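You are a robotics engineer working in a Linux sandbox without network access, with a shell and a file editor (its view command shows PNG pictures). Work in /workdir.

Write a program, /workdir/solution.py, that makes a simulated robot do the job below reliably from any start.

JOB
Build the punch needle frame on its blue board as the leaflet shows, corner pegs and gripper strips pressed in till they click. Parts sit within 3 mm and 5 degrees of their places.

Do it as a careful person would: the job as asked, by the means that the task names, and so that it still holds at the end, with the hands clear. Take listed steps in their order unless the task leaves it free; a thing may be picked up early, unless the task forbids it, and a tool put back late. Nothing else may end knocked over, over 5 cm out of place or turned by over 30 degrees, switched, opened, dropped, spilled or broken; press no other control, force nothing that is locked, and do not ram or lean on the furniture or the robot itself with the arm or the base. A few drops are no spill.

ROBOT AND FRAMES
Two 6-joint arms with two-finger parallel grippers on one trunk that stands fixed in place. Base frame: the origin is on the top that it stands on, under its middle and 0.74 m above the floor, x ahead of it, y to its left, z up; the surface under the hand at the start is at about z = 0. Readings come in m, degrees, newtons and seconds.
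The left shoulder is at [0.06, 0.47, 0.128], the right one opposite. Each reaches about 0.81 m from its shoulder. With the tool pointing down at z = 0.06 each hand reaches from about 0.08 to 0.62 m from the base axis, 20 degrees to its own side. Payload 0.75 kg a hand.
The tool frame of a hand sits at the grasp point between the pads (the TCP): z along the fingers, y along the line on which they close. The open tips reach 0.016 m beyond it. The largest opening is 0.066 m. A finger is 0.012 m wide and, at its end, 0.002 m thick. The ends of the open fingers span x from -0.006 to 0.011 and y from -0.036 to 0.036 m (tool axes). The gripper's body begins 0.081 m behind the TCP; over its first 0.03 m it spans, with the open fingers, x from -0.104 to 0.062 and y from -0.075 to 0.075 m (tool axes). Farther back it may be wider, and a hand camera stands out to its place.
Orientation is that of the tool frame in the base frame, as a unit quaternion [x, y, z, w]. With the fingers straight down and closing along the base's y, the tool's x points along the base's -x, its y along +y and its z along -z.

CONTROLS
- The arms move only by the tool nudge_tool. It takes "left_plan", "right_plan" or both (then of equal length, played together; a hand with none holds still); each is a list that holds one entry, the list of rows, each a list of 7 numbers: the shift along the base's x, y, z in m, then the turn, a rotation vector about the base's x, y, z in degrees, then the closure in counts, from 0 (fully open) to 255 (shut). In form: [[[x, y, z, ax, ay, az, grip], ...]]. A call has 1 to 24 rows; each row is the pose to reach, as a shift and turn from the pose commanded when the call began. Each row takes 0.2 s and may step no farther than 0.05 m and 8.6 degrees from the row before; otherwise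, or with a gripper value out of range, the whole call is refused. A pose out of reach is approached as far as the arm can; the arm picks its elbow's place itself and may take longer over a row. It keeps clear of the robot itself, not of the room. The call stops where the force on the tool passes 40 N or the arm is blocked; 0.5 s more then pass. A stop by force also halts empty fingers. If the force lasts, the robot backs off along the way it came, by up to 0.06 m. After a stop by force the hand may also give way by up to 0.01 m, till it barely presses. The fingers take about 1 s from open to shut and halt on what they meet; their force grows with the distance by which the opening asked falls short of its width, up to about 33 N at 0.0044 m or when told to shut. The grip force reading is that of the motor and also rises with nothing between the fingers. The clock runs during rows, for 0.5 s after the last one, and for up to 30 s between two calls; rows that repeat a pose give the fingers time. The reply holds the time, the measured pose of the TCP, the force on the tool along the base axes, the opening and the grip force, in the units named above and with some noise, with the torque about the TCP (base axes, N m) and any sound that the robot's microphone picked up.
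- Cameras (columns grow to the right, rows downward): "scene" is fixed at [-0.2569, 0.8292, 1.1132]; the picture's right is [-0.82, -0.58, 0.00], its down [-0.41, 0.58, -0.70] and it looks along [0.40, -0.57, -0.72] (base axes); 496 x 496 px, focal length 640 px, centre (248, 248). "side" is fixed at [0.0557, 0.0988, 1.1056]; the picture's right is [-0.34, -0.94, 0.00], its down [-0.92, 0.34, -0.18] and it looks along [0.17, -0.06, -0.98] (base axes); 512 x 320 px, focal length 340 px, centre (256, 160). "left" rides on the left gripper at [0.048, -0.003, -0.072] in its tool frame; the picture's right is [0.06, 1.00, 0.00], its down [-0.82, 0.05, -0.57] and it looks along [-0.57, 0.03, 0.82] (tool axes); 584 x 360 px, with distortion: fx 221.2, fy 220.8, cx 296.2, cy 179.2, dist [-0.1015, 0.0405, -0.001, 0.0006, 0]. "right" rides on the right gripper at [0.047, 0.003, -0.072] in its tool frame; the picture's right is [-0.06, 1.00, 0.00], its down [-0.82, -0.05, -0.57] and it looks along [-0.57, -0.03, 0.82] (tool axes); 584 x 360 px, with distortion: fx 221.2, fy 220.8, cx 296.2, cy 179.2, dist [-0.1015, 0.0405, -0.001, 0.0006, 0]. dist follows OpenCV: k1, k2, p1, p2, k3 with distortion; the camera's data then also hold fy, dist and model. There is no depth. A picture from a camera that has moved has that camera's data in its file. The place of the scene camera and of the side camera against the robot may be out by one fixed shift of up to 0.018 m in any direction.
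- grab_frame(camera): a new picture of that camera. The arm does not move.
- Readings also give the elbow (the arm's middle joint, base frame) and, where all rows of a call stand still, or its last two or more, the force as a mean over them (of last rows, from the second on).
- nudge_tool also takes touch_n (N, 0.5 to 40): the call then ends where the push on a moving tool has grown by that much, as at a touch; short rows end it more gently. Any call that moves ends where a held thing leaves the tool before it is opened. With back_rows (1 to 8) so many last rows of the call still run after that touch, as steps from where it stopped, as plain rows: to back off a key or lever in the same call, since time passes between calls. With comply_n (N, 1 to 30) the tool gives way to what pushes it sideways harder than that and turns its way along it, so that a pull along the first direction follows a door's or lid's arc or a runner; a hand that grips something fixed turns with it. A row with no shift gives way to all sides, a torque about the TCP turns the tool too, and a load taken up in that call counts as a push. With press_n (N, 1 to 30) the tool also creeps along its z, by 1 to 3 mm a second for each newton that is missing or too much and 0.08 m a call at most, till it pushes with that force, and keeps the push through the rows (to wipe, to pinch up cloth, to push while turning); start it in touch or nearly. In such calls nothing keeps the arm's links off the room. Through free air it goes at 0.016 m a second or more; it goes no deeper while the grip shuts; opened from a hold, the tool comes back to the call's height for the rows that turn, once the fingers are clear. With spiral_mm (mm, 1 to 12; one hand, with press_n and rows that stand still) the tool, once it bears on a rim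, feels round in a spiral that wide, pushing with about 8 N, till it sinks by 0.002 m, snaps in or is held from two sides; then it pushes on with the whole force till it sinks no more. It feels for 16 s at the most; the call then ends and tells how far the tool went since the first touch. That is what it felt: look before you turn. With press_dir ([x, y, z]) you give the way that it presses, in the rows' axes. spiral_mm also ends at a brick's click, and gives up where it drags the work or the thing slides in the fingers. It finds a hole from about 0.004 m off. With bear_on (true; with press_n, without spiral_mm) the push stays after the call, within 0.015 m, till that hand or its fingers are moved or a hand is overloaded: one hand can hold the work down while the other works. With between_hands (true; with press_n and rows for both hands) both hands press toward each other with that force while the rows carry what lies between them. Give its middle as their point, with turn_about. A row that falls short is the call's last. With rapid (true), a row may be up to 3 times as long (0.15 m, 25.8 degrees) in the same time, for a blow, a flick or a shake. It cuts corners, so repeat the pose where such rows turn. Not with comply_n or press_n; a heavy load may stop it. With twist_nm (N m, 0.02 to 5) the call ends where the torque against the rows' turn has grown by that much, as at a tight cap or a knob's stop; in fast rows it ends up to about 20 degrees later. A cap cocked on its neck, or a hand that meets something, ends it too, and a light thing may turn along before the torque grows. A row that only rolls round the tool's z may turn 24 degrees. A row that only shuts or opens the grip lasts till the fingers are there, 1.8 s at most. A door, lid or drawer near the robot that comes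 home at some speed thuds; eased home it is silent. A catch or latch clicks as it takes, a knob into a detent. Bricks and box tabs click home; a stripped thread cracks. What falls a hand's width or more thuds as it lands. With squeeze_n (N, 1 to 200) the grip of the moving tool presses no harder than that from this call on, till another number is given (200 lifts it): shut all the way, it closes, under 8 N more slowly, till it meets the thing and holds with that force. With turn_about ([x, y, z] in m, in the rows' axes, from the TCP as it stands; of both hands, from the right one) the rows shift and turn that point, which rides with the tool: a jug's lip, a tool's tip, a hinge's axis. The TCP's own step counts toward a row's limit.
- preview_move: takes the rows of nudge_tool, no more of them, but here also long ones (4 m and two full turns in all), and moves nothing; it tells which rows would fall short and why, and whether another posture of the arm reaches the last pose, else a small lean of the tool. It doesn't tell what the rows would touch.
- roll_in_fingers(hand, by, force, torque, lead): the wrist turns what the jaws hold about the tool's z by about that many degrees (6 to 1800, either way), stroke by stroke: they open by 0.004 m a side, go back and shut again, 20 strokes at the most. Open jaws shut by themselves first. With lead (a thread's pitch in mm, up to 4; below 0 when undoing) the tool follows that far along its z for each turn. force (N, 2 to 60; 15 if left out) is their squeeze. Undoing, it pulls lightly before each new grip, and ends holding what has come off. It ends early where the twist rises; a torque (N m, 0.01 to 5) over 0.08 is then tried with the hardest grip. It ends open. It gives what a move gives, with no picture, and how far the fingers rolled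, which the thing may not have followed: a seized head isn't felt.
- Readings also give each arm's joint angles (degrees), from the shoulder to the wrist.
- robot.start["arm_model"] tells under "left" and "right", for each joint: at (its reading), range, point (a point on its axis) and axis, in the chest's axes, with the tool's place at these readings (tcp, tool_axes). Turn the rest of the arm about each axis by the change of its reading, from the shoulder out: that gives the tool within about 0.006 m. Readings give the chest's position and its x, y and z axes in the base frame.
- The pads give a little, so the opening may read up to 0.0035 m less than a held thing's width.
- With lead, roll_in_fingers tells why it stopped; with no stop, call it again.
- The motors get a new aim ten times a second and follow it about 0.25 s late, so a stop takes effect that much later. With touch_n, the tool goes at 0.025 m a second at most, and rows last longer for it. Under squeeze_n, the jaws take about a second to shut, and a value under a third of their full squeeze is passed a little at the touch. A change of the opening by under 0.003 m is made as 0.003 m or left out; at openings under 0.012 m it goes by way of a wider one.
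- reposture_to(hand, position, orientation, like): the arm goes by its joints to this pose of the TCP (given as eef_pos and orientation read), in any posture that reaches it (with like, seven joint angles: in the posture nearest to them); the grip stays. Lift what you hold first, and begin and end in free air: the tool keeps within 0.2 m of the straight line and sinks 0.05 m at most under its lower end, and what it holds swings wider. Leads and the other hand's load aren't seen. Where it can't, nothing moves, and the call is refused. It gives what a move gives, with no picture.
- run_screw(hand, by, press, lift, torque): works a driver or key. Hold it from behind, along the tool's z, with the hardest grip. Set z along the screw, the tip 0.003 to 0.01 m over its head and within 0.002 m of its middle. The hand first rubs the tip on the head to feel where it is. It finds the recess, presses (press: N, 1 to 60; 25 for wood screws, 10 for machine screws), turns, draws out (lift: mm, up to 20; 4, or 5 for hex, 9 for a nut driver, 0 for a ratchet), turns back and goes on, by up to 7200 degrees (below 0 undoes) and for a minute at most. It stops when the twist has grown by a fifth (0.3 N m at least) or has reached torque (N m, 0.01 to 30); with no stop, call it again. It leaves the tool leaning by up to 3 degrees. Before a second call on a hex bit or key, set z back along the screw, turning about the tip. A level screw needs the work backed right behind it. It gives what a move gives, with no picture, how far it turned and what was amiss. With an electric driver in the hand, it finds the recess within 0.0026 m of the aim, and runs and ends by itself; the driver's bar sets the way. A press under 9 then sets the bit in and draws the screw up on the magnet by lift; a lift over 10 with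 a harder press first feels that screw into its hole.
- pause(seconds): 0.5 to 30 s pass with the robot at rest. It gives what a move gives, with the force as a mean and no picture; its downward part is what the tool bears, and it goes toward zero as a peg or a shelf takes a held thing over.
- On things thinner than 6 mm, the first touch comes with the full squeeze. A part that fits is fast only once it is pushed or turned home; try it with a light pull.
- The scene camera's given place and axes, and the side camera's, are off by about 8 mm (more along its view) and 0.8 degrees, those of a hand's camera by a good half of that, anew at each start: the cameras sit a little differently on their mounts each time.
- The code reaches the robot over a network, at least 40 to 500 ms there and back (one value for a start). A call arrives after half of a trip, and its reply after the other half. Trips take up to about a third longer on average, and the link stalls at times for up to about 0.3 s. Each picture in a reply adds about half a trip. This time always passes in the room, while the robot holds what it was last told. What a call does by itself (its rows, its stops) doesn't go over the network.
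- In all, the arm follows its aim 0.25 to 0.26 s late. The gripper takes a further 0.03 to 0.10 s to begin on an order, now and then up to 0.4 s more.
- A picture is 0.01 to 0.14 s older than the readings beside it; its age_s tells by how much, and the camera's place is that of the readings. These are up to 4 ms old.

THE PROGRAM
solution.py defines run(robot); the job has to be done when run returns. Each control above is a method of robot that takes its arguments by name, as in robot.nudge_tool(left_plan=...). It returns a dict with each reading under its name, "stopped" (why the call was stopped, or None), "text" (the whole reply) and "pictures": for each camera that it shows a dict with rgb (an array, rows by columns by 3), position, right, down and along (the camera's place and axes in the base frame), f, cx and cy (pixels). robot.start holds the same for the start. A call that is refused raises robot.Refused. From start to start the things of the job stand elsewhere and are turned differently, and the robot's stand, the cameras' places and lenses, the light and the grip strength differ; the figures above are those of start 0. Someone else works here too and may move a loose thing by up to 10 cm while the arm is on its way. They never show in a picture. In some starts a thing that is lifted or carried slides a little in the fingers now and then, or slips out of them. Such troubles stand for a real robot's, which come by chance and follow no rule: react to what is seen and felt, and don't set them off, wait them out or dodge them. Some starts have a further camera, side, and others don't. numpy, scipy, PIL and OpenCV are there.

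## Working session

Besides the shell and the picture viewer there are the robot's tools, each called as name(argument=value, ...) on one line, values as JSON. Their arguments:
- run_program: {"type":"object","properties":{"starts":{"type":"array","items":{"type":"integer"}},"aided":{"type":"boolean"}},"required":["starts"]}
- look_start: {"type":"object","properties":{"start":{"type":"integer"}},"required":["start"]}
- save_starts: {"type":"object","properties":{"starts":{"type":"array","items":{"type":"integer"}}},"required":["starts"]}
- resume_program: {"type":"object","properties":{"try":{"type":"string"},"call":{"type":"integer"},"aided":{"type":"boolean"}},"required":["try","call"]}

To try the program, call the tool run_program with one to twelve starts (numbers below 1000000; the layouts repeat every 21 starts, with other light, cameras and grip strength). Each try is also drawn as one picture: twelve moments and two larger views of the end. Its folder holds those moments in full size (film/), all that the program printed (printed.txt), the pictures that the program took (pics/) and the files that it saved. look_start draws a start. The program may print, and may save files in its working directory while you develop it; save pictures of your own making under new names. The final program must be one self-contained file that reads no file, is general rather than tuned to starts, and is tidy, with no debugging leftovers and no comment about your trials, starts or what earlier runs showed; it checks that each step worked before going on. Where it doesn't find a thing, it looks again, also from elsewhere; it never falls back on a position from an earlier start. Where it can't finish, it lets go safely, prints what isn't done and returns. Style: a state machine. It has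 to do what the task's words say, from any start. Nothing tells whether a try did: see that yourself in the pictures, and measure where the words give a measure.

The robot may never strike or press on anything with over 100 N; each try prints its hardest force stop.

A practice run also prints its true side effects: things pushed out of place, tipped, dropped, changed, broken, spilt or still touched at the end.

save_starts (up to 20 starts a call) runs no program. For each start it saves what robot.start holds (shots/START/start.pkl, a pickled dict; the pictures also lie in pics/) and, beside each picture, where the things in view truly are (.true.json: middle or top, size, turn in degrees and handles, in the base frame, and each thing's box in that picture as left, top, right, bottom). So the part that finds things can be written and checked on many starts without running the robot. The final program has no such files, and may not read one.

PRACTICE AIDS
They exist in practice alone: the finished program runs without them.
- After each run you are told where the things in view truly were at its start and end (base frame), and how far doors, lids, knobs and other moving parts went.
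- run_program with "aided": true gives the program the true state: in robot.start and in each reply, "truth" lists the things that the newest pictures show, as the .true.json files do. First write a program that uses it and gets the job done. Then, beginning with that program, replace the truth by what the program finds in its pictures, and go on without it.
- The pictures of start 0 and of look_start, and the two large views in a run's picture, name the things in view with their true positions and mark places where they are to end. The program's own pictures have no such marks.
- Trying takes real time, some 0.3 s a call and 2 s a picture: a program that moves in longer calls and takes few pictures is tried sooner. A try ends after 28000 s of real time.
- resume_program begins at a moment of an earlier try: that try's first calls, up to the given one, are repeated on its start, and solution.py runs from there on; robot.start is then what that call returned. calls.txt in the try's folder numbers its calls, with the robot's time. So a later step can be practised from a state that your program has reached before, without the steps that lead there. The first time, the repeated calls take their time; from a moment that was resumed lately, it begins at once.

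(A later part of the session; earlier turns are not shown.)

```bash
cd /workdir && cat src/i_frame.py src/j_tactics.py
```

```text
# ------------------------------------------------------------------ the frame

ENTRY = {"long bar": 0.0, "short bar": BAR_HEIGHT, "peg": SHANK_LENGTH, "long strip": GROOVE_DEPTH, "short strip": GROOVE_DEPTH}
MARKS = {kind: np.outer((1, -1), X * reach) for kind, reach in
         (("long bar", LONG_NOTCH), ("short bar", SHORT_NOTCH), ("long strip", 0.07), ("short strip", 0.055))}
MARKS["peg"] = -SHANK_LENGTH * Z[None]
IN_SLOT = {"long bar": (0.02, 0.02, 0.004), "short bar": (0.014, 0.006, 0.028), "peg": (0.003, 0.003, 0.019),
           "long strip": (0.002, 0.002, 0.004), "short strip": (0.002, 0.002, 0.004)}
IN_LINE, LEVEL = np.array([0.003, 0.002, 0.003]), 0.003


@dataclass(eq=False)
class Slot:
    """A part's place in the frame, and the places of the bars that carry it."""
    kind: str
    nominal: np.ndarray
    hosts: list = field(default_factory=list)
    part: Body = None
    clicked: bool = False
    tries: int = 0
    lead: int = 0


class Frame:
    """The leaflet's steps as slots in their order. The frame stands wherever its first long bar has come to lie."""

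    def __init__(self, world):
        self.world, self.site = world, None
        self.longs = [Slot("long bar", flat(0, side * SHORT_NOTCH, BAR_HEIGHT / 2, 0)) for side in (1, -1)]
        self.shorts = [Slot("short bar", flat(end * LONG_NOTCH, 0, BAR_HEIGHT / 2, np.pi / 2), self.longs) for end in (1, -1)]
        pegs = [Slot("peg", bar.nominal @ pose((end * SHORT_NOTCH, 0, BAR_HEIGHT / 2)), [bar]) for bar in self.shorts for end in (1, -1)]
        strips = [Slot(bar.kind.replace("bar", "strip"), bar.nominal @ pose(Z * ((BAR_HEIGHT + STRIP_HEIGHT) / 2 - GROOVE_DEPTH)), [bar])
                  for bar in self.longs + self.shorts]
        self.slots = self.longs + self.shorts + pegs + strips

    def choose_site(self):
        """A place on the felt that the building arm reaches well and that few parts have to leave."""
        board = self.world.board.T

        def cost(site):
            covered = sum(self.overlaps(site, SITE_HALF + 0.01, part) for part in self.world.loose_parts() if part.kind != "long bar")
            return covered + ((site[1, 3] - 0.17) / 0.06) ** 2 + 10 * (site[1, 3] < 0.11)

        ends = FELT_HALF[1] - SITE_HALF[0] - 0.015
        self.site = min((board @ flat(-0.02, along, BOARD_TOP, np.pi / 2) for along in np.arange(-0.1, ends, 0.005)), key=cost)

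    @staticmethod
    def overlaps(T, half, part):
        """Whether a part reaches into the rectangle of these half sizes round T."""
        corners = part.shape.corners
        points = carry(inverse(T) @ part.T, np.linspace(corners[:4], corners[4:], 25).reshape(-1, 3))
        return (abs(points[:, :2]) < half).all(1).any()

    def bar_pose(self, slot):
        """The pose of the bar in a slot, taken the way round that the slot has."""
        T = slot.part.T
        return T if T[:3, 0] @ (self.site @ slot.nominal)[:3, 0] > 0 else T @ HALF_TURN

    def follow_bars(self):
        first = next((slot for slot in self.longs if slot.part and slot.part.placed), None)
        if first:
            self.site = levelled(self.bar_pose(first)) @ inverse(first.nominal)

    def seat(self, slot):
        """Where the part of a slot has to end, by the bars that are there."""
        self.follow_bars()
        if not slot.hosts:
            return self.site @ slot.nominal
        if len(slot.hosts) == 1:
            return self.bar_pose(slot.hosts[0]) @ inverse(slot.hosts[0].nominal) @ slot.nominal
        a, b = (carry(self.bar_pose(host), X * slot.nominal[0, 3]) for host in slot.hosts)
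        return flat(*(a + b) / 2, np.arctan2(*(a - b)[1::-1]))

    def goals(self, slot):
        """The seat in each turn that the part may have in it; over a peg, the camera is best inside the frame."""
        seat = self.seat(slot)
        if slot.kind != "peg":
            return [(0.0, seat), (0.0, seat @ HALF_TURN)]
        inward = unit((self.site[:3, 3] - seat[:3, 3]) * (1, 1, 0))
        return [(1 - T[:3, 0] @ inward, T) for T in (seat @ flat(0, 0, 0, yaw * DEG) for yaw in range(15, 360, 30))]

    def misfit(self, slot, part):
        """How far a part's ends are from their places: along the slot, across it and in height."""
        T, marks = inverse(self.seat(slot)) @ part.T, MARKS[slot.kind]
        if T[2, 2] < 0.95:
            return np.full(3, np.inf)
        return abs(carry(T if T[0, 0] > 0 else T @ HALF_TURN, marks) - marks).max(0)

    def parts(self):
        return [slot.part for slot in self.slots if slot.part and slot.part.placed]

    def review(self):
        """Notes which part is in which slot. What has clicked, or carries something, stays while it is seen there."""
        for slot in self.slots:
            carried = all(host.part for host in slot.hosts)
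            if slot.part and slot.part.placed:
                held_fast = slot.clicked or any(other.part for other in self.slots if slot in other.hosts)
                slot.part.placed = carried and (self.misfit(slot, slot.part) < np.add(IN_SLOT[slot.kind], 0.005 * held_fast)).all()
            if not (slot.part and slot.part.placed):
                slot.clicked, slot.part = False, None
                for part in self.world.loose_parts() if carried else ():
                    if not slot.part and part.kind == slot.kind and (self.misfit(slot, part) < IN_SLOT[slot.kind]).all():
                        slot.part, part.placed = part, True

    def notch_gaps(self, slot, T):
        """From the notches of a short bar at T to those of the long bars, in the axes of its seat."""
        notches = np.array([carry(self.bar_pose(host), X * slot.nominal[0, 3]) for host in slot.hosts])
        return (notches - carry(T, MARKS[slot.kind])) @ self.seat(slot)[:3, :3]

    def skew(self, slot):
        """The turn that would set a short bar's seat square to the long bars."""
        along = sum(self.bar_pose(host)[:3, 0] for host in slot.hosts) @ self.seat(slot)[:3, :3]
        return np.arctan2(along[0], -along[1])

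    def perches(self, slot):
        """The short bar as it would lie with both, one or none of its ends down in the notches."""
        T, low = self.bar_pose(slot), self.seat(slot)[2, 3]
        return [flat(*T[:2, 3], low + (a + b) / 2, heading(T)) @ pose(R=turn(Y * (b - a) / (2 * SHORT_NOTCH)))
                for a, b in itertools.product((0, BAR_HEIGHT / 2), repeat=2)]

    def is_done(self, slot):
        if slot.part is None or "bar" not in slot.kind:
            return slot.clicked
        if slot.hosts:
            return self.misfit(slot, slot.part)[2] < LEVEL or any(other.clicked for other in self.slots if slot in other.hosts)
        return any(short.part for short in self.shorts) or (self.misfit(slot, slot.part) < IN_LINE * (1 + 0.15 * slot.tries)).all()

    def undone(self):
        return [slot for slot in self.slots if not self.is_done(slot)]

    def step(self):
        """The slots that are left of the leaflet's present step."""
        undone = self.undone()
        return [slot for slot in undone if slot.kind == undone[0].kind]

    def blockers(self, slot):
        seat, half = self.seat(slot), SHAPES[slot.kind].high[:2] + 0.008
        return [part for part in self.world.loose_parts() if self.overlaps(seat, half, part)]

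    def loosen(self, shift=0 * Z):
        """Work on the frame may have shifted it a little, and its bars against each other till the pegs are in."""
        for part in self.parts():
            part.T = shifted(part.T, shift)
        self.world.loosen_together(self.parts(), six((0.002, 0.002, 0), (0, 0, 0.012)), self.site[:3, 3])
        for slot in self.longs + self.shorts:
            if slot.part and slot.part.placed and not any(other.clicked for other in self.slots):
                self.world.loosen(slot.part, six((0.0007, 0.0007, 0), (0, 0, 0.005)))

# ------------------------------------------------------------------ tactics

BUILDER, FEEDER = HANDS
DETOUR = 5.0


def cheapest(options):
    """The option, a move or a tuple that begins with one, that costs least."""
    return min(options, key=lambda option: (option[0] if isinstance(option, tuple) else option).cost)


def plus(move, cost):
    return replace(move, cost=move.cost + cost)


class Tactics:
    """Finds each part's way to its slot: straight there, by way of the other hand, or by way of a better place."""

    def __init__(self, world, planner, frame):
        self.world, self.planner, self.frame = world, planner, frame

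    def free_slots(self, part):
        """The slots of the present step that this part could go into now."""
        return [slot for slot in self.frame.step() if slot.kind == part.kind and not slot.part
                and all(blocker is part for blocker in self.frame.blockers(slot))]

    def seats(self, part):
        return [goal for slot in self.free_slots(part) for goal in self.frame.goals(slot)]

    def resting_places(self, part, hand, up):
        """Poses on free ground, with the face `up` up, where the hand that needs the part next reaches it."""
        next_hand = BUILDER if part.kind != "peg" and up[2, 2] > 0.5 else FEEDER
        goals = []
        for cost, x, y, yaw in self.planner.spots(part, {hand, next_hand}, self.frame.site):
            for T in (resting(self.world, part.kind, x, y, yaw + flip) for flip in (0, np.pi)):
                if part.kind == "peg":
                    tip = carry(T, MARKS["peg"][0])
                    goals += [(cost + 10, pose(tip, turn(-T[:3, 1] * 50 * DEG)) @ pose(-tip) @ T)]
                    cost += min(10, cheapest(Move(self.planner.awkwardness(FEEDER, T @ g.tool)) for g in shank_grasps()).cost)
                else:
                    T = shifted(T, Z * (abs(up[:3, 2] @ part.shape.high) - part.shape.high[2])) @ inverse(up)
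                goals.append((cost, T))
        return goals

    def shifting(self, part, hands=HANDS):
        """The best way to take a part in order to set it down elsewhere."""
        up = np.eye(4) if part.kind == "peg" else side_up(part.T)
        moves = [self.planner.best_pick([hand], part, any_grasps(part), self.resting_places(part, hand, up))
                 for hand in hands if self.planner.best_pick([hand], part, any_grasps(part))]
        return plus(cheapest(moves + [Move()]), DETOUR * (1 + part.moves))

    def fetching(self, part, hands=HANDS):
        """The best way to take a part, whether it is wanted now or only in the way."""
        planner, seats, feeder = self.planner, self.seats(part), [hand for hand in hands if hand == FEEDER]
        if not seats:
            direct = Move()
        elif part.kind != "peg":
            up = side_up(part.T)
            if up[2, 2] > 0.5:
                direct = planner.best_pick(hands, part, beam_grasps(part, up), seats)
            else:
                direct = planner.best_pick(hands, part, beam_grasps(part, up, best_at=0.042))
        elif part.T[2, 2] > 0.9:
            direct = planner.best_pick(hands, part, upright_peg_grasps(), seats)
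        else:
            direct = planner.best_pick(feeder, part, shank_grasps() if part.T[2, 2] > -0.9 else [])
        return direct if direct.cost < DETOUR else cheapest([direct, self.shifting(part, hands)])

    def next_pick(self):
        """A part that is wanted; else one that blocks a slot; else a neighbour that leaves the fingers no room."""
        step, loose = self.frame.step(), self.world.loose_parts()
        wanted = [part for part in loose if part.kind == step[0].kind]
        groups = [[part for part in wanted if self.free_slots(part)], min(map(self.frame.blockers, step), key=len)]
        crowded = [part.T for part in wanted + groups[1]] + [self.frame.seat(slot) for slot in step]
        nearness = lambda part: part.shape.distance(carry(inverse(part.T), np.array(crowded)[:, :3, 3])).min()
        groups += [[part] for part in sorted(loose, key=nearness) if part.kind != step[0].kind and nearness(part) < 0.05]
        for group in groups:
            move, part = cheapest([(self.fetching(part), part) for part in group] + [(Move(), None)])
            if move:
                return move, part
        return Move(), None

    def fitting(self, part):
        """The best slot for a held part, if the hand has it from above."""
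        held = Grasp(inverse(part.T), part.width)
        slots = self.free_slots(part) if part.T[2, 2] < -0.8 else []
        return cheapest([(self.planner.best_place(part.holder, part, held, self.frame.goals(slot)), slot) for slot in slots] + [(Move(), None)])

    def handing(self, part):
        """The best way for the other hand to take a held part from above, or at least a quarter turn nearer to it."""
        taker, seats = other_hand(part.holder), self.seats(part)
        if part.T[2, 2] < -0.8 or not seats:
            return Move()
        if part.kind == "peg":
            grasps = [g for g in upright_peg_grasps() if self.planner.best_place(taker, part, g, seats, DETOUR)]
        else:
            grasps = beam_grasps(part, np.eye(4) if part.T[2, 2] < 0.7 else pose(R=turn(X * np.pi / 2)))
        return self.planner.best_meeting(part, grasps)

    def setting_down(self, part):
        up = np.eye(4) if part.kind == "peg" else side_up(pose(R=DOWN) @ part.T)
        goals = [(cost + 500 * height, shifted(T, Z * height))
                 for cost, T in self.resting_places(part, part.holder, up) for height in (0, 0.004, 0.008, 0.016)]
        return plus(self.planner.best_place(part.holder, part, Grasp(inverse(part.T), part.width), goals), DETOUR * (1 + part.moves))
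```

```bash
cd /workdir && cat src/k_job.py; cat dev/log.py dev/main.py
```

```text
# ------------------------------------------------------------------ the job

SURVEY_VIEWS = ((0.28, 0.02, -90, 15), (0.28, 0.16, -90, 0), (0.3, 0.3, -90, 0), (0.3, 0.44, -90, 0),
                (0.42, 0.36, 0, 0), (0.38, 0.1, 0, 10), (0.2, 0.14, 0, 0), (0.09, 0.17, 0, -10))
SEARCH_PLACES = np.array([(x, y, 0.01) for x in (0.03, 0.15, 0.27, 0.39, 0.5) for y in np.linspace(-0.6, 0.6, 9)])
PINS_SHOWN = 0.003
MOST_STEPS, MOST_SETBACKS, MOST_SEARCHES = 500, 50, 150


class Job:
    """The state machine. Each state is a method that does one step, checks it and returns the next state.

    survey -> choose -> check | search | examine | pick | hand_over | set_down | fit | adjust | nudge | press -> choose ...
    -> inspect -> finish. A setback in any state leads to recover, and from there to choose again."""

    def __init__(self, robot):
        arms = {name: Arm(robot, name) for name in HANDS}
        self.world, self.palette = World(arms, robot.start), Palette()
        self.planner, self.frame = Planner(self.world), Frame(self.world)
        self.tactics = Tactics(self.world, self.planner, self.frame)
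        self.hands = {name: Hand(arms[name], self.world, self.planner, self.palette) for name in HANDS}
        for name, hand in self.hands.items():
            hand.other = self.hands[other_hand(name)]
        self.searches, self.setbacks = np.zeros(len(SEARCH_PLACES)), 0

    def run(self, state):
        for _ in range(MOST_STEPS):
            if state is None or self.setbacks > MOST_SETBACKS:
                break
            try:
                state = state()
            except Setback as setback:
                print(f"Setback: {setback}.")
                self.setbacks += 1
                state = self.recover
        self.finish()

    def view(self, target, distance, facing=Z):
        """Takes a picture of the target with the hand that can do it best; None if neither can."""
        move = self.planner.best_view(target, distance, facing)
        if move:
            hand = self.hands[move.hand]
            hand.approach(hand.raised(move.goal) if hand.load else move.goal)
            return hand.look()

    def survey(self):
        """Sweeps the bench with both hand cameras, and finds the board and the parts."""
        world, sweeps = self.world, []
        for hand in self.hands.values():
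            sweeps.append([])
            for x, y, yaw, slant in SURVEY_VIEWS:
                jitter = world.rng.uniform(-0.005, 0.005, 3) * min(self.setbacks, 4)
                hand.approach(viewpoint((x, y * hand.side, 0) + jitter, yaw * hand.side * DEG, 0.32, slant * DEG))
                sweeps[-1].append(hand.snap())
            world.learn_mount(sweeps[-1])
        pictures = sum(sweeps, [])
        for picture in pictures:
            world.observe(picture)
        if not find_board(world, pictures):
            raise Setback("the board was not found")
        for sweep in sweeps:
            lock_on_board(world, sweep)
        for picture in pictures:
            world.observe(picture)
        find_parts(world, pictures)
        for picture in pictures:
            world.observe(picture)
        self.frame.choose_site()
        return self.choose

    def choose(self):
        """Decides from what is known what has to be done next."""
        world, frame = self.world, self.frame
        if frame.site is None:
            return self.survey
        frame.review()
        load = next((part for part in world.parts if part.holder), None)
        for part in frame.parts() + ([] if load else world.loose_parts()):
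            if part.missed >= 2:
                return partial(self.check, part)
        if load:
            return self.choose_for_load(load)
        if not frame.step():
            return self.inspect
        for part in world.parts:
            wanted = part.kind == frame.step()[0].kind and not any(other.kind == part.kind for other in world.loose_parts())
            if part.T is None and (wanted or part.last_place is not None):
                return partial(self.search, part)
        for slot in frame.step():
            if slot.part:
                return self.choose_remedy(slot)
        for part in world.loose_parts():
            if part.kind == frame.step()[0].kind and "strip" in part.kind and not part.pins_known:
                return partial(self.examine, part)
        move, part = self.tactics.next_pick()
        if not move:
            for part in world.loose_parts():
                if part.kind == frame.step()[0].kind:
                    part.missed = 2
            raise Setback(f"no way to bring a {frame.step()[0].kind} to its place was found")
        return partial(self.pick, part, move)

    def choose_remedy(self, slot):
        """A part that is in its slot but not home is helped there, or else taken out for a new try."""
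        part = slot.part
        if slot.kind == "long bar":
            return partial(self.adjust, slot)
        if slot.kind == "short bar":
            if slot.tries < 4 and abs(part.T[2, 1]) < 5 * DEG and self.frame.misfit(slot, part)[2] < BAR_HEIGHT / 2 + 2 * LEVEL:
                return partial(self.nudge, slot)
        elif slot.kind == "peg" or slot.tries < 2:
            return partial(self.press, slot)
        part.placed = part.pins_known = False
        slot.part, slot.tries = None, 0
        return partial(self.pick, part, self.tactics.fetching(part))

    def choose_for_load(self, part):
        fitting, slot = self.tactics.fitting(part)
        options = [(fitting, partial(self.fit, slot)), (self.tactics.handing(part), self.hand_over)]
        if cheapest(options)[0].cost > DETOUR:
            options.append((self.tactics.setting_down(part), self.set_down))
        move, state = cheapest(options)
        if not move:
            raise Setback(f"no place for the {part.kind} in hand was found")
        return partial(state, part, move)

    def check(self, part):
        """Looks closely at a part that pictures have failed to show; if it is gone, looks round its place."""
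        world, pictures = self.world, []
        for distance, facing in ((0.17, Z), (0.24, unit(Z - 0.4 * X))):
            world.loosen(part, MOVED[part.kind] * (0.3 if part.placed else 1))
            pictures += filter(None, [self.view(part.T[:3, 3], distance, facing)])
            if pictures and part.seen == world.clock:
                return self.choose
        world.forget(part)
        if pictures:
            find_parts(world, pictures)
        return self.choose

    def search(self, part):
        """Looks for a part, first round its last place and then wherever it has looked least."""
        if self.searches.sum() > MOST_SEARCHES:
            return None
        centre = self.world.board.T[:3, 3] if part.last_place is None else part.last_place
        pictures = []
        for index in np.argsort(norm(SEARCH_PLACES - centre, axis=1) + 0.2 * self.searches)[:2]:
            self.searches[index] += 1
            pictures += filter(None, [self.view(SEARCH_PLACES[index], 0.23)])
        if pictures:
            find_parts(self.world, pictures)
        return self.choose

    def examine(self, part):
        """Finds which face of a strip bears the pins."""
        rolls, ribbing = [pose(R=turn(X * quarter * np.pi / 2)) for quarter in range(4)], np.zeros(4)
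        for distance, side in ((0.14, 1), (0.14, -1), (0.12, 0)):
            across = unit(np.cross(Z, part.T[:3, 0]))
            picture = self.view(part.T[:3, 3], distance, unit(Z + side * across))
            if picture and part.seen != self.world.clock:
                part.missed = 2
                return self.choose
            if picture:
                ribbing = np.maximum(ribbing, [picture.ribbing(part.shape, part.T @ roll) for roll in rolls])
            if ribbing.max() > 2 * PINS_SHOWN:
                break
        face = rolls[ribbing.argmax()] if ribbing.max() > PINS_SHOWN else side_up(part.T) @ rolls[2]
        part.T, part.pins_known = part.T @ face, True
        self.world.loosen(part, six(0.001, 0.01))
        return self.choose

    def pick(self, part, move):
        """Goes over a part, plans anew from the close view, and takes it."""
        for _ in range(3):
            if not move:
                raise Setback(f"the fingers have no room round the {part.kind}")
            hand, planned = self.hands[move.hand], backed(part.T @ move.grasp.tool, HOVER)
            hand.approach(planned)
            hand.see(part)
            move = self.tactics.fetching(part, [hand.name])
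            if move and (abs(step_between(planned, backed(part.T @ move.grasp.tool, HOVER))) < six(0.02, 0.3)).all():
                hand.take(part, move)
                hand.slide(hand.raised(hand.T))
                hand.look()
                break
        return self.choose

    def hand_over(self, part, move):
        giver, taker = self.hands[part.holder], self.hands[move.hand]
        taker.park()
        giver.travel(move.goal @ inverse(part.T))
        giver.see(part)
        taker.travel(backed(self.world.locate(part)[0] @ move.grasp.tool, 2 * HOVER))
        taker.open_to(0.05)
        taker.slide(backed(self.world.locate(part)[0] @ move.grasp.tool, HOVER))
        taker.see(part)
        opening = part.width + 0.02
        taker.take(part, move)
        giver.open_to(opening)
        giver.slide(backed(giver.T, HOVER))
        giver.look()
        taker.look()
        giver.slide(backed(giver.T, HOVER))
        giver.park()
        return self.choose

    def set_down(self, part, move):
        hand = self.hands[part.holder]
        aim = lambda height: shifted(move.goal, Z * height) @ inverse(part.T)
        hand.other.park()
        hand.travel(aim(0.03))
        hand.look()
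        hand.slide(aim(0.002), stride=0.008)
        hand.settle(aim(0.001), carry(part.T, MARKS[part.kind]), 0.0015, tries=3, scale=np.diag([0.5, 0.5, 1]))
        hand.let_go(move.opening)
        corners = carry(part.T, part.shape.corners)
        part.T, part.moves = shifted(part.T, -Z * (corners[:, 2] - ground(self.world, corners)).min().clip(0)), part.moves + 1
        hand.open_to(FULL_OPENING)
        hand.see(part)
        return self.choose

    def aim_for(self, slot, part, move):
        """The tool's pose for the held part standing at some height over its seat, by the latest looks."""
        spin = inverse(self.frame.seat(slot)) @ move.goal
        return lambda height, offset=np.eye(4): self.frame.seat(slot) @ pose(Z * height) @ offset @ spin @ inverse(part.T)

    def fit(self, slot, part, move):
        """Brings the held part into its slot, and presses it in if it is to click."""
        hand, aim, entry = self.hands[part.holder], self.aim_for(slot, part, move), ENTRY[slot.kind]
        hand.other.park()
        if slot.kind != "peg":
            hand.look_about(aim(entry))
        hand.travel(aim(entry + 0.025))
        hand.see(part)
        if any(host.part.missed for host in slot.hosts):
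            raise Setback("the frame is not where it was")
        if slot.kind == "long bar":
            self.lay(hand, aim)
        elif slot.kind == "short bar":
            self.lap(hand, slot, aim)
        else:
            self.insert(hand, partial(aim, entry))
            slot.clicked = hand.push_till_click(12 if slot.kind == "peg" else 4, hand.T[2, 3] - aim(-0.003)[2, 3])
        return self.release(hand, slot, move.opening)

    def lay(self, hand, aim):
        hand.slide(aim(0.004))
        for _ in range(2):
            hand.look()
            marks, axes = carry(hand.load.T, MARKS["long bar"]), self.frame.site[:3, :3]
            hand.settle(aim(0.0015), marks, 0.0004, tries=8, scale=axes * (0.5, 1, 0.2))

    def lap(self, hand, slot, aim):
        """Lowers a short bar between the walls of both notches, a little off along its length. It comes in rolled,
        so that its lower edge finds the outer walls and draws the long bars into line."""
        frame, part, out = self.frame, hand.load, -np.sign(slot.nominal[0, 3])
        seat, skew, edge = frame.seat(slot), frame.skew(slot), pose((0, out * BAR_WIDTH / 2, -BAR_HEIGHT / 2))
        slot.lead = min((1, -1), key=lambda lead: self.planner.best_pick([BUILDER], replace(part, T=seat), end_pushes(part, -lead)).cost)
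        along, slack = slot.lead * (0.004 + abs(frame.notch_gaps(slot, seat)[:, 0]).max()), abs(skew) * SHORT_NOTCH

        def at(across, depth, roll):
            return aim(BAR_HEIGHT - depth, flat(along, out * across, 0, skew) @ edge @ pose(R=turn(-X * out * roll * DEG)) @ inverse(edge))

        marks = carry(part.T, MARKS[part.kind])
        hand.slide(at(-0.004 - slack, -0.008, 10))
        hand.look()
        hand.slide(at(-0.004 - slack, 0.001, 10), stride=0.004)
        hand.settle(at(-0.004 - slack, 0.0026, 10), marks, 0.0007, scale=np.eye(3))
        hand.slide(at(0.0015 + slack, 0.0026, 10), at(0.0022 + slack, 0.004, 5), at(0.003 + slack, 0.0055, 0), at(0.003 + slack, 0.009, 0), stride=0.0015)
        frame.loosen(seat[:3, 1] * out * (0.0025 + slack))
        if (carry(hand.T, marks) - carry(aim(0), marks))[:, 2].mean() > BAR_HEIGHT - 0.004:
            raise Setback("the short bar didn't go between the walls of the notches")

    def insert(self, hand, aim):
        """Feels a peg into its hole or a strip into its groove, trying a little aside after a miss."""
        part = hand.load
        for attempt in range(8):
            hand.slide(shifted(aim(), Z * 0.005), stride=0.006)
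            hand.look()
            aside = turn(Z * 2.4 * attempt) @ X * 0.0007 * (attempt > 1)
            if hand.sink(aim, carry(part.T, MARKS[part.kind]), aside):
                return
            hand.slide(shifted(aim(), Z * 0.016), stride=0.006)
            hand.look()
        raise Setback(f"the {part.kind} didn't find its way in")

    def release(self, hand, slot, opening):
        """Leaves the held part in the slot, and looks how the frame stands now."""
        part = hand.load
        hand.let_go(opening)
        slot.part, part.placed = part, True
        self.frame.loosen()
        return self.look_back(hand, slot)

    def look_back(self, hand, slot):
        hand.open_to(FULL_OPENING)
        if slot.kind == "short bar":
            self.world.loosen(slot.part, six(0.0015, (0.02, 0.02, 0.005)))
            hand.look(slot.part, self.frame.perches(slot))
        else:
            if slot.clicked:
                self.world.attach(slot.part, self.frame.seat(slot), slot.hosts[0].part)
            elif slot.kind == "peg":
                self.world.loosen(slot.part, six((0, 0, 0.004), 0.01))
            hand.look()
        if "bar" in slot.kind:
            hand.slide(shifted(hand.T, Z * 0.04))
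            hand.look()
        return self.choose

    def adjust(self, slot):
        """Shifts the second long bar where it lies till it is in line with the first."""
        part, slot.tries = slot.part, slot.tries + 1
        move = self.planner.best_pick(HANDS, part, beam_grasps(part, np.eye(4)))
        if not move:
            raise Setback("the fingers have no room round the long bar")
        hand = self.hands[move.hand]
        hand.approach(backed(part.T @ move.grasp.tool, HOVER))
        hand.see(part)
        goal = max((goal for _, goal in self.frame.goals(slot)), key=lambda T: T[:3, 0] @ part.T[:3, 0])
        hand.take(part, move)
        self.lay(hand, self.aim_for(slot, part, Move(goal=goal)))
        return self.release(hand, slot, move.opening)

    def nudge(self, slot):
        """Pushes a short bar along with the shut fingers till its notches drop over the long bars."""
        frame, part, slot.tries = self.frame, slot.part, slot.tries + 1
        part.T = frame.bar_pose(slot)

        def shortfalls():
            gaps = frame.notch_gaps(slot, part.T)
            return gaps[gaps[:, 2] <= max(gaps[:, 2].min(), -LEVEL), 0]

        way = np.sign(shortfalls().mean() - 0.001 * slot.lead)
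        move = self.planner.best_pick(HANDS, part, end_pushes(part, way))
        if not move:
            raise Setback("the fingers have no room at the end of the short bar")
        hand, aim = self.hands[move.hand], lambda: part.T @ move.grasp.tool
        hand.approach(backed(aim(), HOVER))
        hand.see(part)
        hand.close()
        hand.slide(backed(aim(), 0.018))
        hand.look()
        hand.slide(aim(), stride=0.006)
        hand.settle(aim(), FINGER_TIP[None], 0.0008, tries=4)
        along, distance = way * levelled(part.T)[:3, 0], max(0, *way * shortfalls())
        end = shifted(aim(), along * (RUN_UP + distance + 0.001 + 0.001 * slot.tries))
        hand.slide(end, stride=0.0015)
        hand.slide(shifted(end, -RUN_UP * along), backed(end, HOVER))
        part.T = shifted(part.T, along * distance)
        frame.loosen()
        return self.look_back(hand, slot)

    def press(self, slot):
        """Presses a peg or a strip home with the shut fingertips."""
        part, slot.tries = slot.part, slot.tries + 1
        move = self.planner.best_pick(HANDS, part, fingertip_presses(part))
        if not move:
            raise Setback(f"the fingers have no room over the {part.kind}")
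        hand = self.hands[move.hand]
        aim = lambda: part.T @ move.grasp.tool
        hand.approach(backed(aim(), HOVER))
        hand.see(part)
        hand.close()
        hand.slide(backed(aim(), 0.012))
        hand.look()
        hand.slide(backed(aim(), 0.004), stride=0.004)
        hand.settle(backed(aim(), 0.003), FINGER_TIP[None], 0.001, tries=4)
        slot.clicked = hand.push_till_click(24, self.frame.misfit(slot, part)[2] + 0.009)
        hand.slide(backed(hand.T, HOVER))
        self.frame.loosen()
        return self.look_back(hand, slot)

    def recover(self):
        """Frees the hands from whatever they ran into; a hand that has its load keeps it."""
        for hand in sorted(self.hands.values(), key=lambda hand: hand.load is not None):
            hand.arm.rest()
            hand.take_readings()
            hand.check_load()
            low = hand.raised(hand.T)[2, 3] > hand.T[2, 3] + 0.01
            if low and self.frame.parts():
                self.frame.loosen()
            if hand.load:
                hand.slide(hand.raised(hand.T))
                self.world.loosen(hand.load, SLIPPED)
                hand.look()
            elif low or norm(hand.T[:3, 3] - hand.other.T[:3, 3]) < 0.1:
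                hand.open_to(hand.arm.width + 0.012)
                hand.slide(backed(hand.T, HOVER))
        return self.choose

    def inspect(self):
        """Looks the whole frame over once more."""
        for end in (1, -1):
            self.view(carry(self.frame.site, X * end * 0.07), 0.2)
        self.frame.review()
        return self.choose if self.frame.undone() else None

    def finish(self):
        """Puts down what is still held, takes the hands clear, and tells what isn't done."""
        for hand in self.hands.values():
            try:
                move = hand.load and self.tactics.setting_down(hand.load)
                if move:
                    self.set_down(hand.load, move)
                hand.park()
            except Setback as setback:
                print(f"Setback: {setback}.")
        undone = [slot.kind for slot in self.frame.undone()]
        print("Not done: " + ", ".join(undone) + "." if undone else "The frame is built.")


def run(robot):
    job = Job(robot)
    job.run(job.survey)

# ---- dev only
import pickle, time, os, sys, io
np.set_printoptions(suppress=True,precision=2,linewidth=200)
class LogRobot:
    def __init__(s, robot):
        s.r=robot; s.start=robot.start; s.Refused=robot.Refused; s.n=0; s.f=open('log.pkl','wb'); s.put('start',{},robot.start)
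    def put(s,name,kw,r):
        r=dict(r)
        if r.get('pictures'): r['pictures']={k:{a:b for a,b in p.items() if a!='rgb'} for k,p in r['pictures'].items()}
        pickle.dump((s.n,name,kw,r),s.f); s.f.flush()
    def __getattr__(s,name):
        def f(**kw):
            s.n+=1
            r=getattr(s.r,name)(**kw); s.put(name,kw,r)
            for p in (r.get('pictures') or {}).values(): p['n']=s.n
            if 'out of reach' in r.get('text',''): note('  !',r['text'][r['text'].find('out of reach')+44:][:90].split('\n')[0])
            if r.get('stopped') or r.get('heard'): note('  !',name,r.get('heard',''),(r.get('stopped') or '')[:90])
            return r
        return f
ROBOT_LOG=[None]
def note(*a):
    with open('notes.txt','a') as f: print(ROBOT_LOG[0].n if ROBOT_LOG[0] else '',*a,file=f)
def _by_name(n): return globals()[n]
class Dumper(pickle.Pickler):
    def persistent_id(s,o):
        if isinstance(o,type) and globals().get(o.__name__) is o and o.__module__==Dumper.__module__: return o.__name__
        if isinstance(o,LogRobot): return 'ROBOT'
        if isinstance(o,Palette): return 'PALETTE'
        if isinstance(o,Picture): return 'NONE'
class Loader(pickle.Unpickler):
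    def persistent_load(s,n): return ROBOT_LOG[0] if n=='ROBOT' else s.palette if n=='PALETTE' else None if n=='NONE' else globals()[n]
def snapshot(job,tag=''):
    os.makedirs('snap',exist_ok=True)
    with open(f'snap/{ROBOT_LOG[0].n}.pkl','wb') as f: Dumper(f).dump((job,job.palette.felts))
def load_snapshot(path):
    L=Loader(open(path,'rb'));L.palette=Palette();job,L.palette.felts=L.load();return job
_observe=World.observe
def _logged(s,pic):
    _observe(s,pic)
    if ROBOT_LOG[0] and not hasattr(pic,'logged'):
        pic.logged=1
        note('  look',pic.hand[0],' '.join(f"{s.bodies.index(b)}{'h' if b.holder else ''}:{m.quality:.2f}" for b,m in pic.matches.items()))
        with open('looks.pkl','ab') as f: pickle.dump((ROBOT_LOG[0].n,pic.hand,[(s.bodies.index(b),m.pixels.astype('f4'),m.agrees,m.quality) for b,m in pic.matches.items()],[None if b.T is None else s.locate(b)[0] for b in s.bodies],pic.camera),f)
World.observe=_logged
def begin(robot):
    robot=ROBOT_LOG[0]=LogRobot(robot)
    if robot.start['t']>0:
        path=open('/workdir/resume.txt').read().strip();job=load_snapshot(path);robot.n=int(os.path.basename(path)[:-4])
        note('resumed',path,[norm(h.arm.T[:3,3]-robot.start[h.name+'_eef_pos']).round(4) for h in job.hands.values()] if 'left_eef_pos' in robot.start else '')
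        return job
    return Job(robot)
def rel(T): return np.r_[T[:3,3]*1e3,turn_of(T[:3,:3])/DEG].round(1)
JOB=[None]
def _d(a):
    j=JOB[0]
    if isinstance(a,Body): return f'p{j.world.bodies.index(a)}'
    if isinstance(a,Slot): return f's{j.frame.slots.index(a)}'
    if isinstance(a,Move): return f'[{a.hand} c{a.cost:.1f} o{(a.opening or 0)*1e3:.0f} g{rel(a.grasp.tool@pose(FINGER_TIP))[:3] if a.grasp else ""} at{a.goal[:3,3].round(3) if a.goal is not None else ""}]'
    return str(a)
def _state(name):
    f=getattr(Job,name)
    def g(s,*a):
        if name=='choose':
            snapshot(s)
            if s.frame.site is not None:
                s.frame.review();note('  frame',' '.join(f'{i}:{(s.frame.misfit(x,x.part)*1e3).round(1)}{"C"*x.clicked}' for i,x in enumerate(s.frame.slots) if x.part and (x is s.__dict__.get('_last') or i==1)),*[f'gaps {(s.frame.notch_gaps(x,s.frame.bar_pose(x))*1e3).round(1).tolist()} skew {s.frame.skew(x)/DEG:.1f}' for x in s.frame.shorts if x.part and x is s.__dict__.get('_last')])
        else:
            note(name.upper(),*map(_d,a),f't={s.hands["left"].arm.reply["t"]:.0f}');s._last=next((x for x in a if isinstance(x,Slot)),None)
        try: return f(s,*a)
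        except Setback as e: note('SETBACK',e);raise
    g.__name__=name;setattr(Job,name,g)
for _n in 'survey choose check search examine pick hand_over set_down fit adjust nudge press recover inspect finish'.split(): _state(_n)
def _wrap(cls,name,after):
    f=getattr(cls,name)
    def g(s,*a,**k):
        n=ROBOT_LOG[0].n;r=f(s,*a,**k);note('   ',name,after(s,r,*a),f'({ROBOT_LOG[0].n-n})');return r
    setattr(cls,name,g)
_wrap(Hand,'settle',lambda s,r,*a:f'{r*1e3:.2f}')
_wrap(Hand,'take',lambda s,r,p,m:f'w{s.arm.width*1e3:.1f} {rel(p.T@m.grasp.tool)}')
def _sunk(s,r,aim,marks,aside): return f'{r} {((carry(s.T,marks)-carry(aim(),marks))*1e3).round(1).tolist()} F{s.arm.force.round(0)}'
_wrap(Hand,'sink',_sunk)
_lead=Arm.lead_to;LEADS=[]
def _l(s,c,w):
    T=s.T;r=_lead(s,c,w);LEADS.append(f"{(s.T[2,3]-T[2,3])*1e3:.1f}/{s.force[2]:.0f}/{norm(s.force[:2]):.0f}");return r
Arm.lead_to=_l
_pt=Hand.push_till_click
def _p(s,a,b):
    LEADS.clear();T=s.T;r=_pt(s,a,b);note('    push',r,' '.join(LEADS),'drift',((s.T-T)[:2,3]*1e3).round(1));return r
Hand.push_till_click=_p
_wrap(Picture,'ribbing',lambda s,r,*a:f'{r*1e3:.1f}')
_ff=find_parts
def find_parts(world,pictures):
    t=time.process_time();_ff(world,pictures);note('   find_parts lost',[i for i,b in enumerate(world.bodies) if b.T is None],f'{time.process_time()-t:.0f}s')
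def print(*a,_p=print,**k):
    if not str(a[0]).startswith('Setback'): _p(*a,**k)
def run(robot):
    global MOST_SETBACKS;MOST_SETBACKS=12
    job=JOB[0]=begin(robot)
    try: job.run(job.choose)
    except Exception:
        import traceback;note(traceback.format_exc());raise
    note('END cpu',round(time.process_time()),'setbacks',job.setbacks)
```

```bash
cd /workdir; ls runs | tail -12; cat dev/s.py dev/n.sh dev/tv.py dev/lk.py dev/util.py dev/ed.py
```

```text
025_start30
026_start30
027_start30
028_start30
029_start30
030_start30
031_start30
032_start30
033_start105
033_start106
033_start108
033_start110
"""s.py RUNPREFIX: one-line story of each try"""
import sys,glob,re
for d in sorted(x for p in sys.argv[1:] for x in glob.glob(f'/workdir/runs/{p}*')):
    o=[];st=int(d.split('start')[1])
    for l in open(d+'/notes.txt'):
        w=l.split()
        if len(w)<2: continue
        n,k=w[0],w[1]
        if k in('PICK','SET_DOWN','HAND_OVER'): o.append({'PICK':f'|{n}:','SET_DOWN':'S','HAND_OVER':'H'}[k]+(w[2][1:]+w[3][1].upper() if k=='PICK' else ''))
        elif k=='FIT': o.append('F')
        elif k in('ADJUST','NUDGE','PRESS','CHECK','SEARCH'): o.append(k.lower()+w[2])
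        elif k=='sink' and w[2]=='False': o.append('x')
        elif k=='push': o.append('+' if w[2]=='True' else '-')
        elif k=='SETBACK': o.append(f'\n     <{n} '+' '.join(w[2:])[:70]+'>')
        elif k=='!' and 'passed its limit' in l: o.append('!'+re.search(r'at (\d+) N',l+' at 0 N').group(1))
        elif k=='!' and ('thud' in l or 'crack' in l): o.append('THUD')
        elif k=='END': o.append(f'END {n} cpu{w[3]}')
        elif k=='Traceback': o.append('CRASH')
        elif k=='find_parts' and '[]' not in l: o.append('lost'+l[l.index('['):l.index(']')+1].replace(' ',''))
    print(d.split('/')[-1],f'L{st%21}',' '.join(o))
#!/bin/bash
# n.sh RUN [FROM TO [all]] : notes
d=$(ls -d /workdir/runs/$1* | head -1)
awk -v a=${2:-0} -v e=${3:-99999} '$1+0>=a && $1+0<=e' $d/notes.txt | if [ "$4" = all ]; then cat; else grep -vE "  look|settle|frame $|frame 1:[^:]*$"; fi | sed 's/ t=[0-9]*//; s/  */ /g' | cut -c1-170
"""tv.py run n0 n1 word.. : truth vs estimates"""
from util import *
r,a,b=sys.argv[1],int(sys.argv[2]),int(sys.argv[3]);K={l[0]:l for l in readlog(r,'looks.pkl')}
KI={'long frame bar':(1,2),'short frame bar':(3,4),'long gripper strip':(5,6),'short gripper strip':(7,8),'corner peg':(9,10,11,12)}
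want=[int(x) for x in sys.argv[4:]]
for n,name,kw,x in readlog(r):
    if a<=n<=b and name=='grab_frame' and n in K:
        o=[]
        for t in x.get('truth',[]):
            if t['name'] in KI:
                c=lambda T:(T[:3,3]-(.0035*T[:3,2] if 'peg' in t['name'] else 0))
                C=[(np.linalg.norm(c(K[n][3][i])-t['centre']),i) for i in KI[t['name']] if K[n][3][i] is not None]
                if C and min(C)[1] in want:
                    i=min(C)[1];T=K[n][3][i];o.append((i,f"p{i} {(np.array(t['centre'])*1e3).astype(int)} y{t['yaw']:.0f} t{t['tilt']} est {(c(T)*1e3).round(1)} y{np.degrees(np.arctan2(T[1,0],T[0,0])):.1f} t{np.degrees(np.arccos(min(1,T[2,2]))):.1f}"))
        print(n,' | '.join(s for i,s in sorted(o)))
    elif a<=n<=b and '-f' in os.environ.get('F','') and 'left_ft_force' in x: print('   ',n,name,x['left_eef_pos'],x['left_ft_force'],x.get('stopped'))
"""lk.py run n n n [-s scale] [-c x0,y0,x1,y1] [-r raw] : overlays"""
from util import *
A=sys.argv[2:];sc=1.5;crop=None;raw='-r' in A;A=[a for a in A if a!='-r']
if '-s' in A: i=A.index('-s');sc=float(A[i+1]);A=A[:i]+A[i+2:]
if '-c' in A: i=A.index('-c');crop=list(map(int,A[i+1].split(',')));A=A[:i]+A[i+2:]
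d=rundir(sys.argv[1]);K={l[0]:l for l in readlog(d,'looks.pkl')}
F=sorted((f for f in glob.glob(d+'/pics/*.png') if not os.path.basename(f).startswith('000_')),key=lambda f:int(os.path.basename(f).split('_')[0]))
G=[n for n,name,kw,r in readlog(d) if name=='grab_frame'];F=dict(zip(G,F[len(F)-len(G):]));ims=[]
for n in map(int,A):
    n=min(F,key=lambda k:abs(k-n));im=cv2.resize(cv2.imread(F[n]),None,fx=sc,fy=sc,interpolation=cv2.INTER_CUBIC)
    for b,px,ag,q in (K[n][2] if n in K and not raw else []):
        for u,a in zip(px,ag): cv2.circle(im,tuple(((u+.5)*sc).astype(int)),1,(0,255,0) if a else (0,0,255),-1)
        cv2.putText(im,f'{b}:{q:.2f}',tuple((px.mean(0)*sc).astype(int)),0,.45,(255,255,0),1)
    if crop: im=im[int(crop[1]*sc):int(crop[3]*sc),int(crop[0]*sc):int(crop[2]*sc)].copy()
    cv2.putText(im,str(n),(5,20),0,.7,(0,255,255),2);ims.append(im)
sheet(ims,'/workdir/v/a.png',max(1,min(len(ims),1800//ims[0].shape[1])))
import sys,pickle,cv2,numpy as np,glob,os
sys.path.insert(0,'/workdir')
from sheet import sheet
from tr import truth
np.set_printoptions(suppress=True,precision=3,linewidth=200)
def rundir(r): return r if os.path.isdir(r) else glob.glob('/workdir/runs/'+r+'*')[0]
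def readlog(r,name='log.pkl'):
    L=[];f=open(rundir(r)+'/'+name,'rb')
    while True:
        try:L.append(pickle.load(f))
        except (EOFError,pickle.UnpicklingError): return L
def frames(r):
    """(n, hand, picture dict, last reading)"""
    d=rundir(r);last=None;out=[];F=iter(sorted((f for f in glob.glob(d+'/pics/*.png') if not os.path.basename(f).startswith('000_')),key=lambda f:int(os.path.basename(f).split('_')[0])))
    for n,name,kw,rep in readlog(r):
        if 'left_eef_pos' in rep:last=rep
        if name in('grab_frame','start'):
            for h,p in rep['pictures'].items():
                f=next(F) if n else f'{d}/pics/000_{h}.png'
                if h in('left','right'): out.append((n,h,dict(p,n=n,rgb=cv2.imread(f)[:,:,::-1].copy()),last))
    return out
def lib(*mods):
    import types
    m=types.ModuleType('sol');sys.modules['sol']=m
    for f in sorted(glob.glob('/workdir/src/*.py')):
        if not mods or os.path.basename(f)[0] in mods: exec(compile(open(f).read(),f,'exec'),m.__dict__)
    return m
def snap(path):
    """library + dev log helpers, and the job of a snapshot (no robot)"""
    S=lib();exec(compile(open('/workdir/dev/log.py').read(),'log.py','exec'),S.__dict__)
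    r,n=path.split(':');return S,S.load_snapshot(f'{rundir(r)}/snap/{n}.pkl')
def plot(panels,path='/workdir/v/a.png',w=1400,h=190):
    """panels: list of (title,[series])"""
    col=[(200,80,0),(0,110,255),(0,160,0),(0,0,200),(160,0,160),(90,90,90)];ims=[]
    for t,ss in panels:
        im=np.full((h,w,3),255,np.uint8);lo=min(np.min(s) for s in ss);hi=max(np.max(s) for s in ss)+1e-9;n=max(len(s) for s in ss)
        Y=lambda v:int(h-8-(v-lo)/(hi-lo)*(h-16));X=lambda i:int(45+i*(w-55)/max(n-1,1))
        st=10**np.floor(np.log10((hi-lo)/2));st*=2 if (hi-lo)/st>10 else 1
        for v in np.arange(np.ceil(lo/st)*st,hi,st): cv2.line(im,(45,Y(v)),(w,Y(v)),(225,)*3);cv2.putText(im,'%g'%round(v,4),(0,Y(v)+4),0,.4,(0,0,0))
        for i in range(0,n,10 if n<300 else 50): cv2.line(im,(X(i),0),(X(i),h),(235,)*3);cv2.putText(im,str(i),(X(i),h-1),0,.3,(0,0,0))
        for s,c in zip(ss,col):
            P=np.array([(X(i),Y(v)) for i,v in enumerate(s)],np.int32);cv2.polylines(im,[P],False,c,1,cv2.LINE_AA)
            for p in P: cv2.circle(im,tuple(p),1,c,-1)
        cv2.putText(im,t,(50,14),0,.5,(0,0,0));ims.append(im)
    cv2.imwrite(path,np.vstack(ims))
def sub(f,a,b):
    f='/workdir/src/'+[x for x in __import__('os').listdir('/workdir/src') if x[0]==f][0]
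    s=open(f).read();assert s.count(a)==1,(f,s.count(a),a);open(f,'w').write(s.replace(a,b))
def span(f,a,b,new):
    f='/workdir/src/'+[x for x in __import__('os').listdir('/workdir/src') if x[0]==f][0]
    s=open(f).read();assert s.count(a)==1,(f,s.count(a),a);i=s.index(a);j=s.index(b,i+1) if b else len(s);open(f,'w').write(s[:i]+new+s[j:])
```

```bash
cd /workdir && python3 dev/s.py 033
```

```text
033_start105 L0 |50:2L F |98:1L F |140:3L F 
     <167 the short bar is not where it was> F 
     <181 the short bar is not where it was> F 
     <195 the short bar is not where it was> F 
     <209 the short bar is not where it was> F 
     <223 the short bar is not where it was> F 
     <237 the short bar is not where it was> F 
     <251 the short bar is not where it was> F 
     <265 the short bar is not where it was> F 
     <279 the short bar is not where it was> F 
     <293 the short bar is not where it was> F 
     <307 the short bar is not where it was> F 
     <321 the short bar is not where it was> F 
     <335 the short bar is not where it was> S END 345 cpu54
033_start106 L1 |50:1L 
     <55 the long bar is not where it was> checkp1 |64:1L F |117:2L F |168:3L F nudges2 nudges2 nudges2 checkp10 nudges2 |292:3L F 
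     <315 the short bar is not where it was> F nudges2 nudges2 nudges2 |401:4L F nudges3 nudges3 nudges3 nudges3 |516:4L F 
     <545 the short bar didn't go between the walls of the notches> F nudges3 nudges3 
     <602 the short bar is not where it was> checkp4 |608:11R H F + |682:9R H F + checkp10 |777:10R H F + |854:12R S |889:12R H F x + |996:5R F - presss8 + |1071:6L F - |1115:6L F - presss9 + checkp8 checkp8 |1213:8R H F - |1285:7R F - presss11 + |1354:8L |1365:8L F - presss10 !41 - |1441:8L F - presss10 + END 1506 cpu98
033_start108 L3 |50:2L F |102:3L S |130:1L F |187:3L F 
     <210 the short bar is not where it was> F 
     <224 the short bar is not where it was> F 
     <238 the short bar is not where it was> F 
     <252 the short bar is not where it was> F 
     <266 the short bar is not where it was> F 
     <280 the short bar is not where it was> F 
     <294 the short bar is not where it was> F 
     <308 the short bar is not where it was> F 
     <322 the short bar is not where it was> F 
     <336 the short bar is not where it was> F 
     <350 the short bar is not where it was> F 
     <364 the short bar is not where it was> F 
     <378 the short bar is not where it was> S END 389 cpu44
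033_start110 L5 |50:2L S |79:1L F |119:3L S |145:2L F |189:3L F nudges3 nudges3 nudges3 nudges3 |300:4L F 
     <326 the short bar is not where it was> F 
     <340 the short bar is not where it was> F 
     <354 the short bar is not where it was> F 
     <368 the short bar is not where it was> F 
     <382 the short bar is not where it was> F 
     <396 the short bar is not where it was> F 
     <410 the short bar is not where it was> F 
     <424 the short bar is not where it was> F 
     <438 the short bar is not where it was> F 
     <452 the short bar is not where it was> F 
     <466 the short bar is not where it was> F 
     <480 the short bar is not where it was> F 
     <494 the short bar is not where it was> S END 505 cpu51
```

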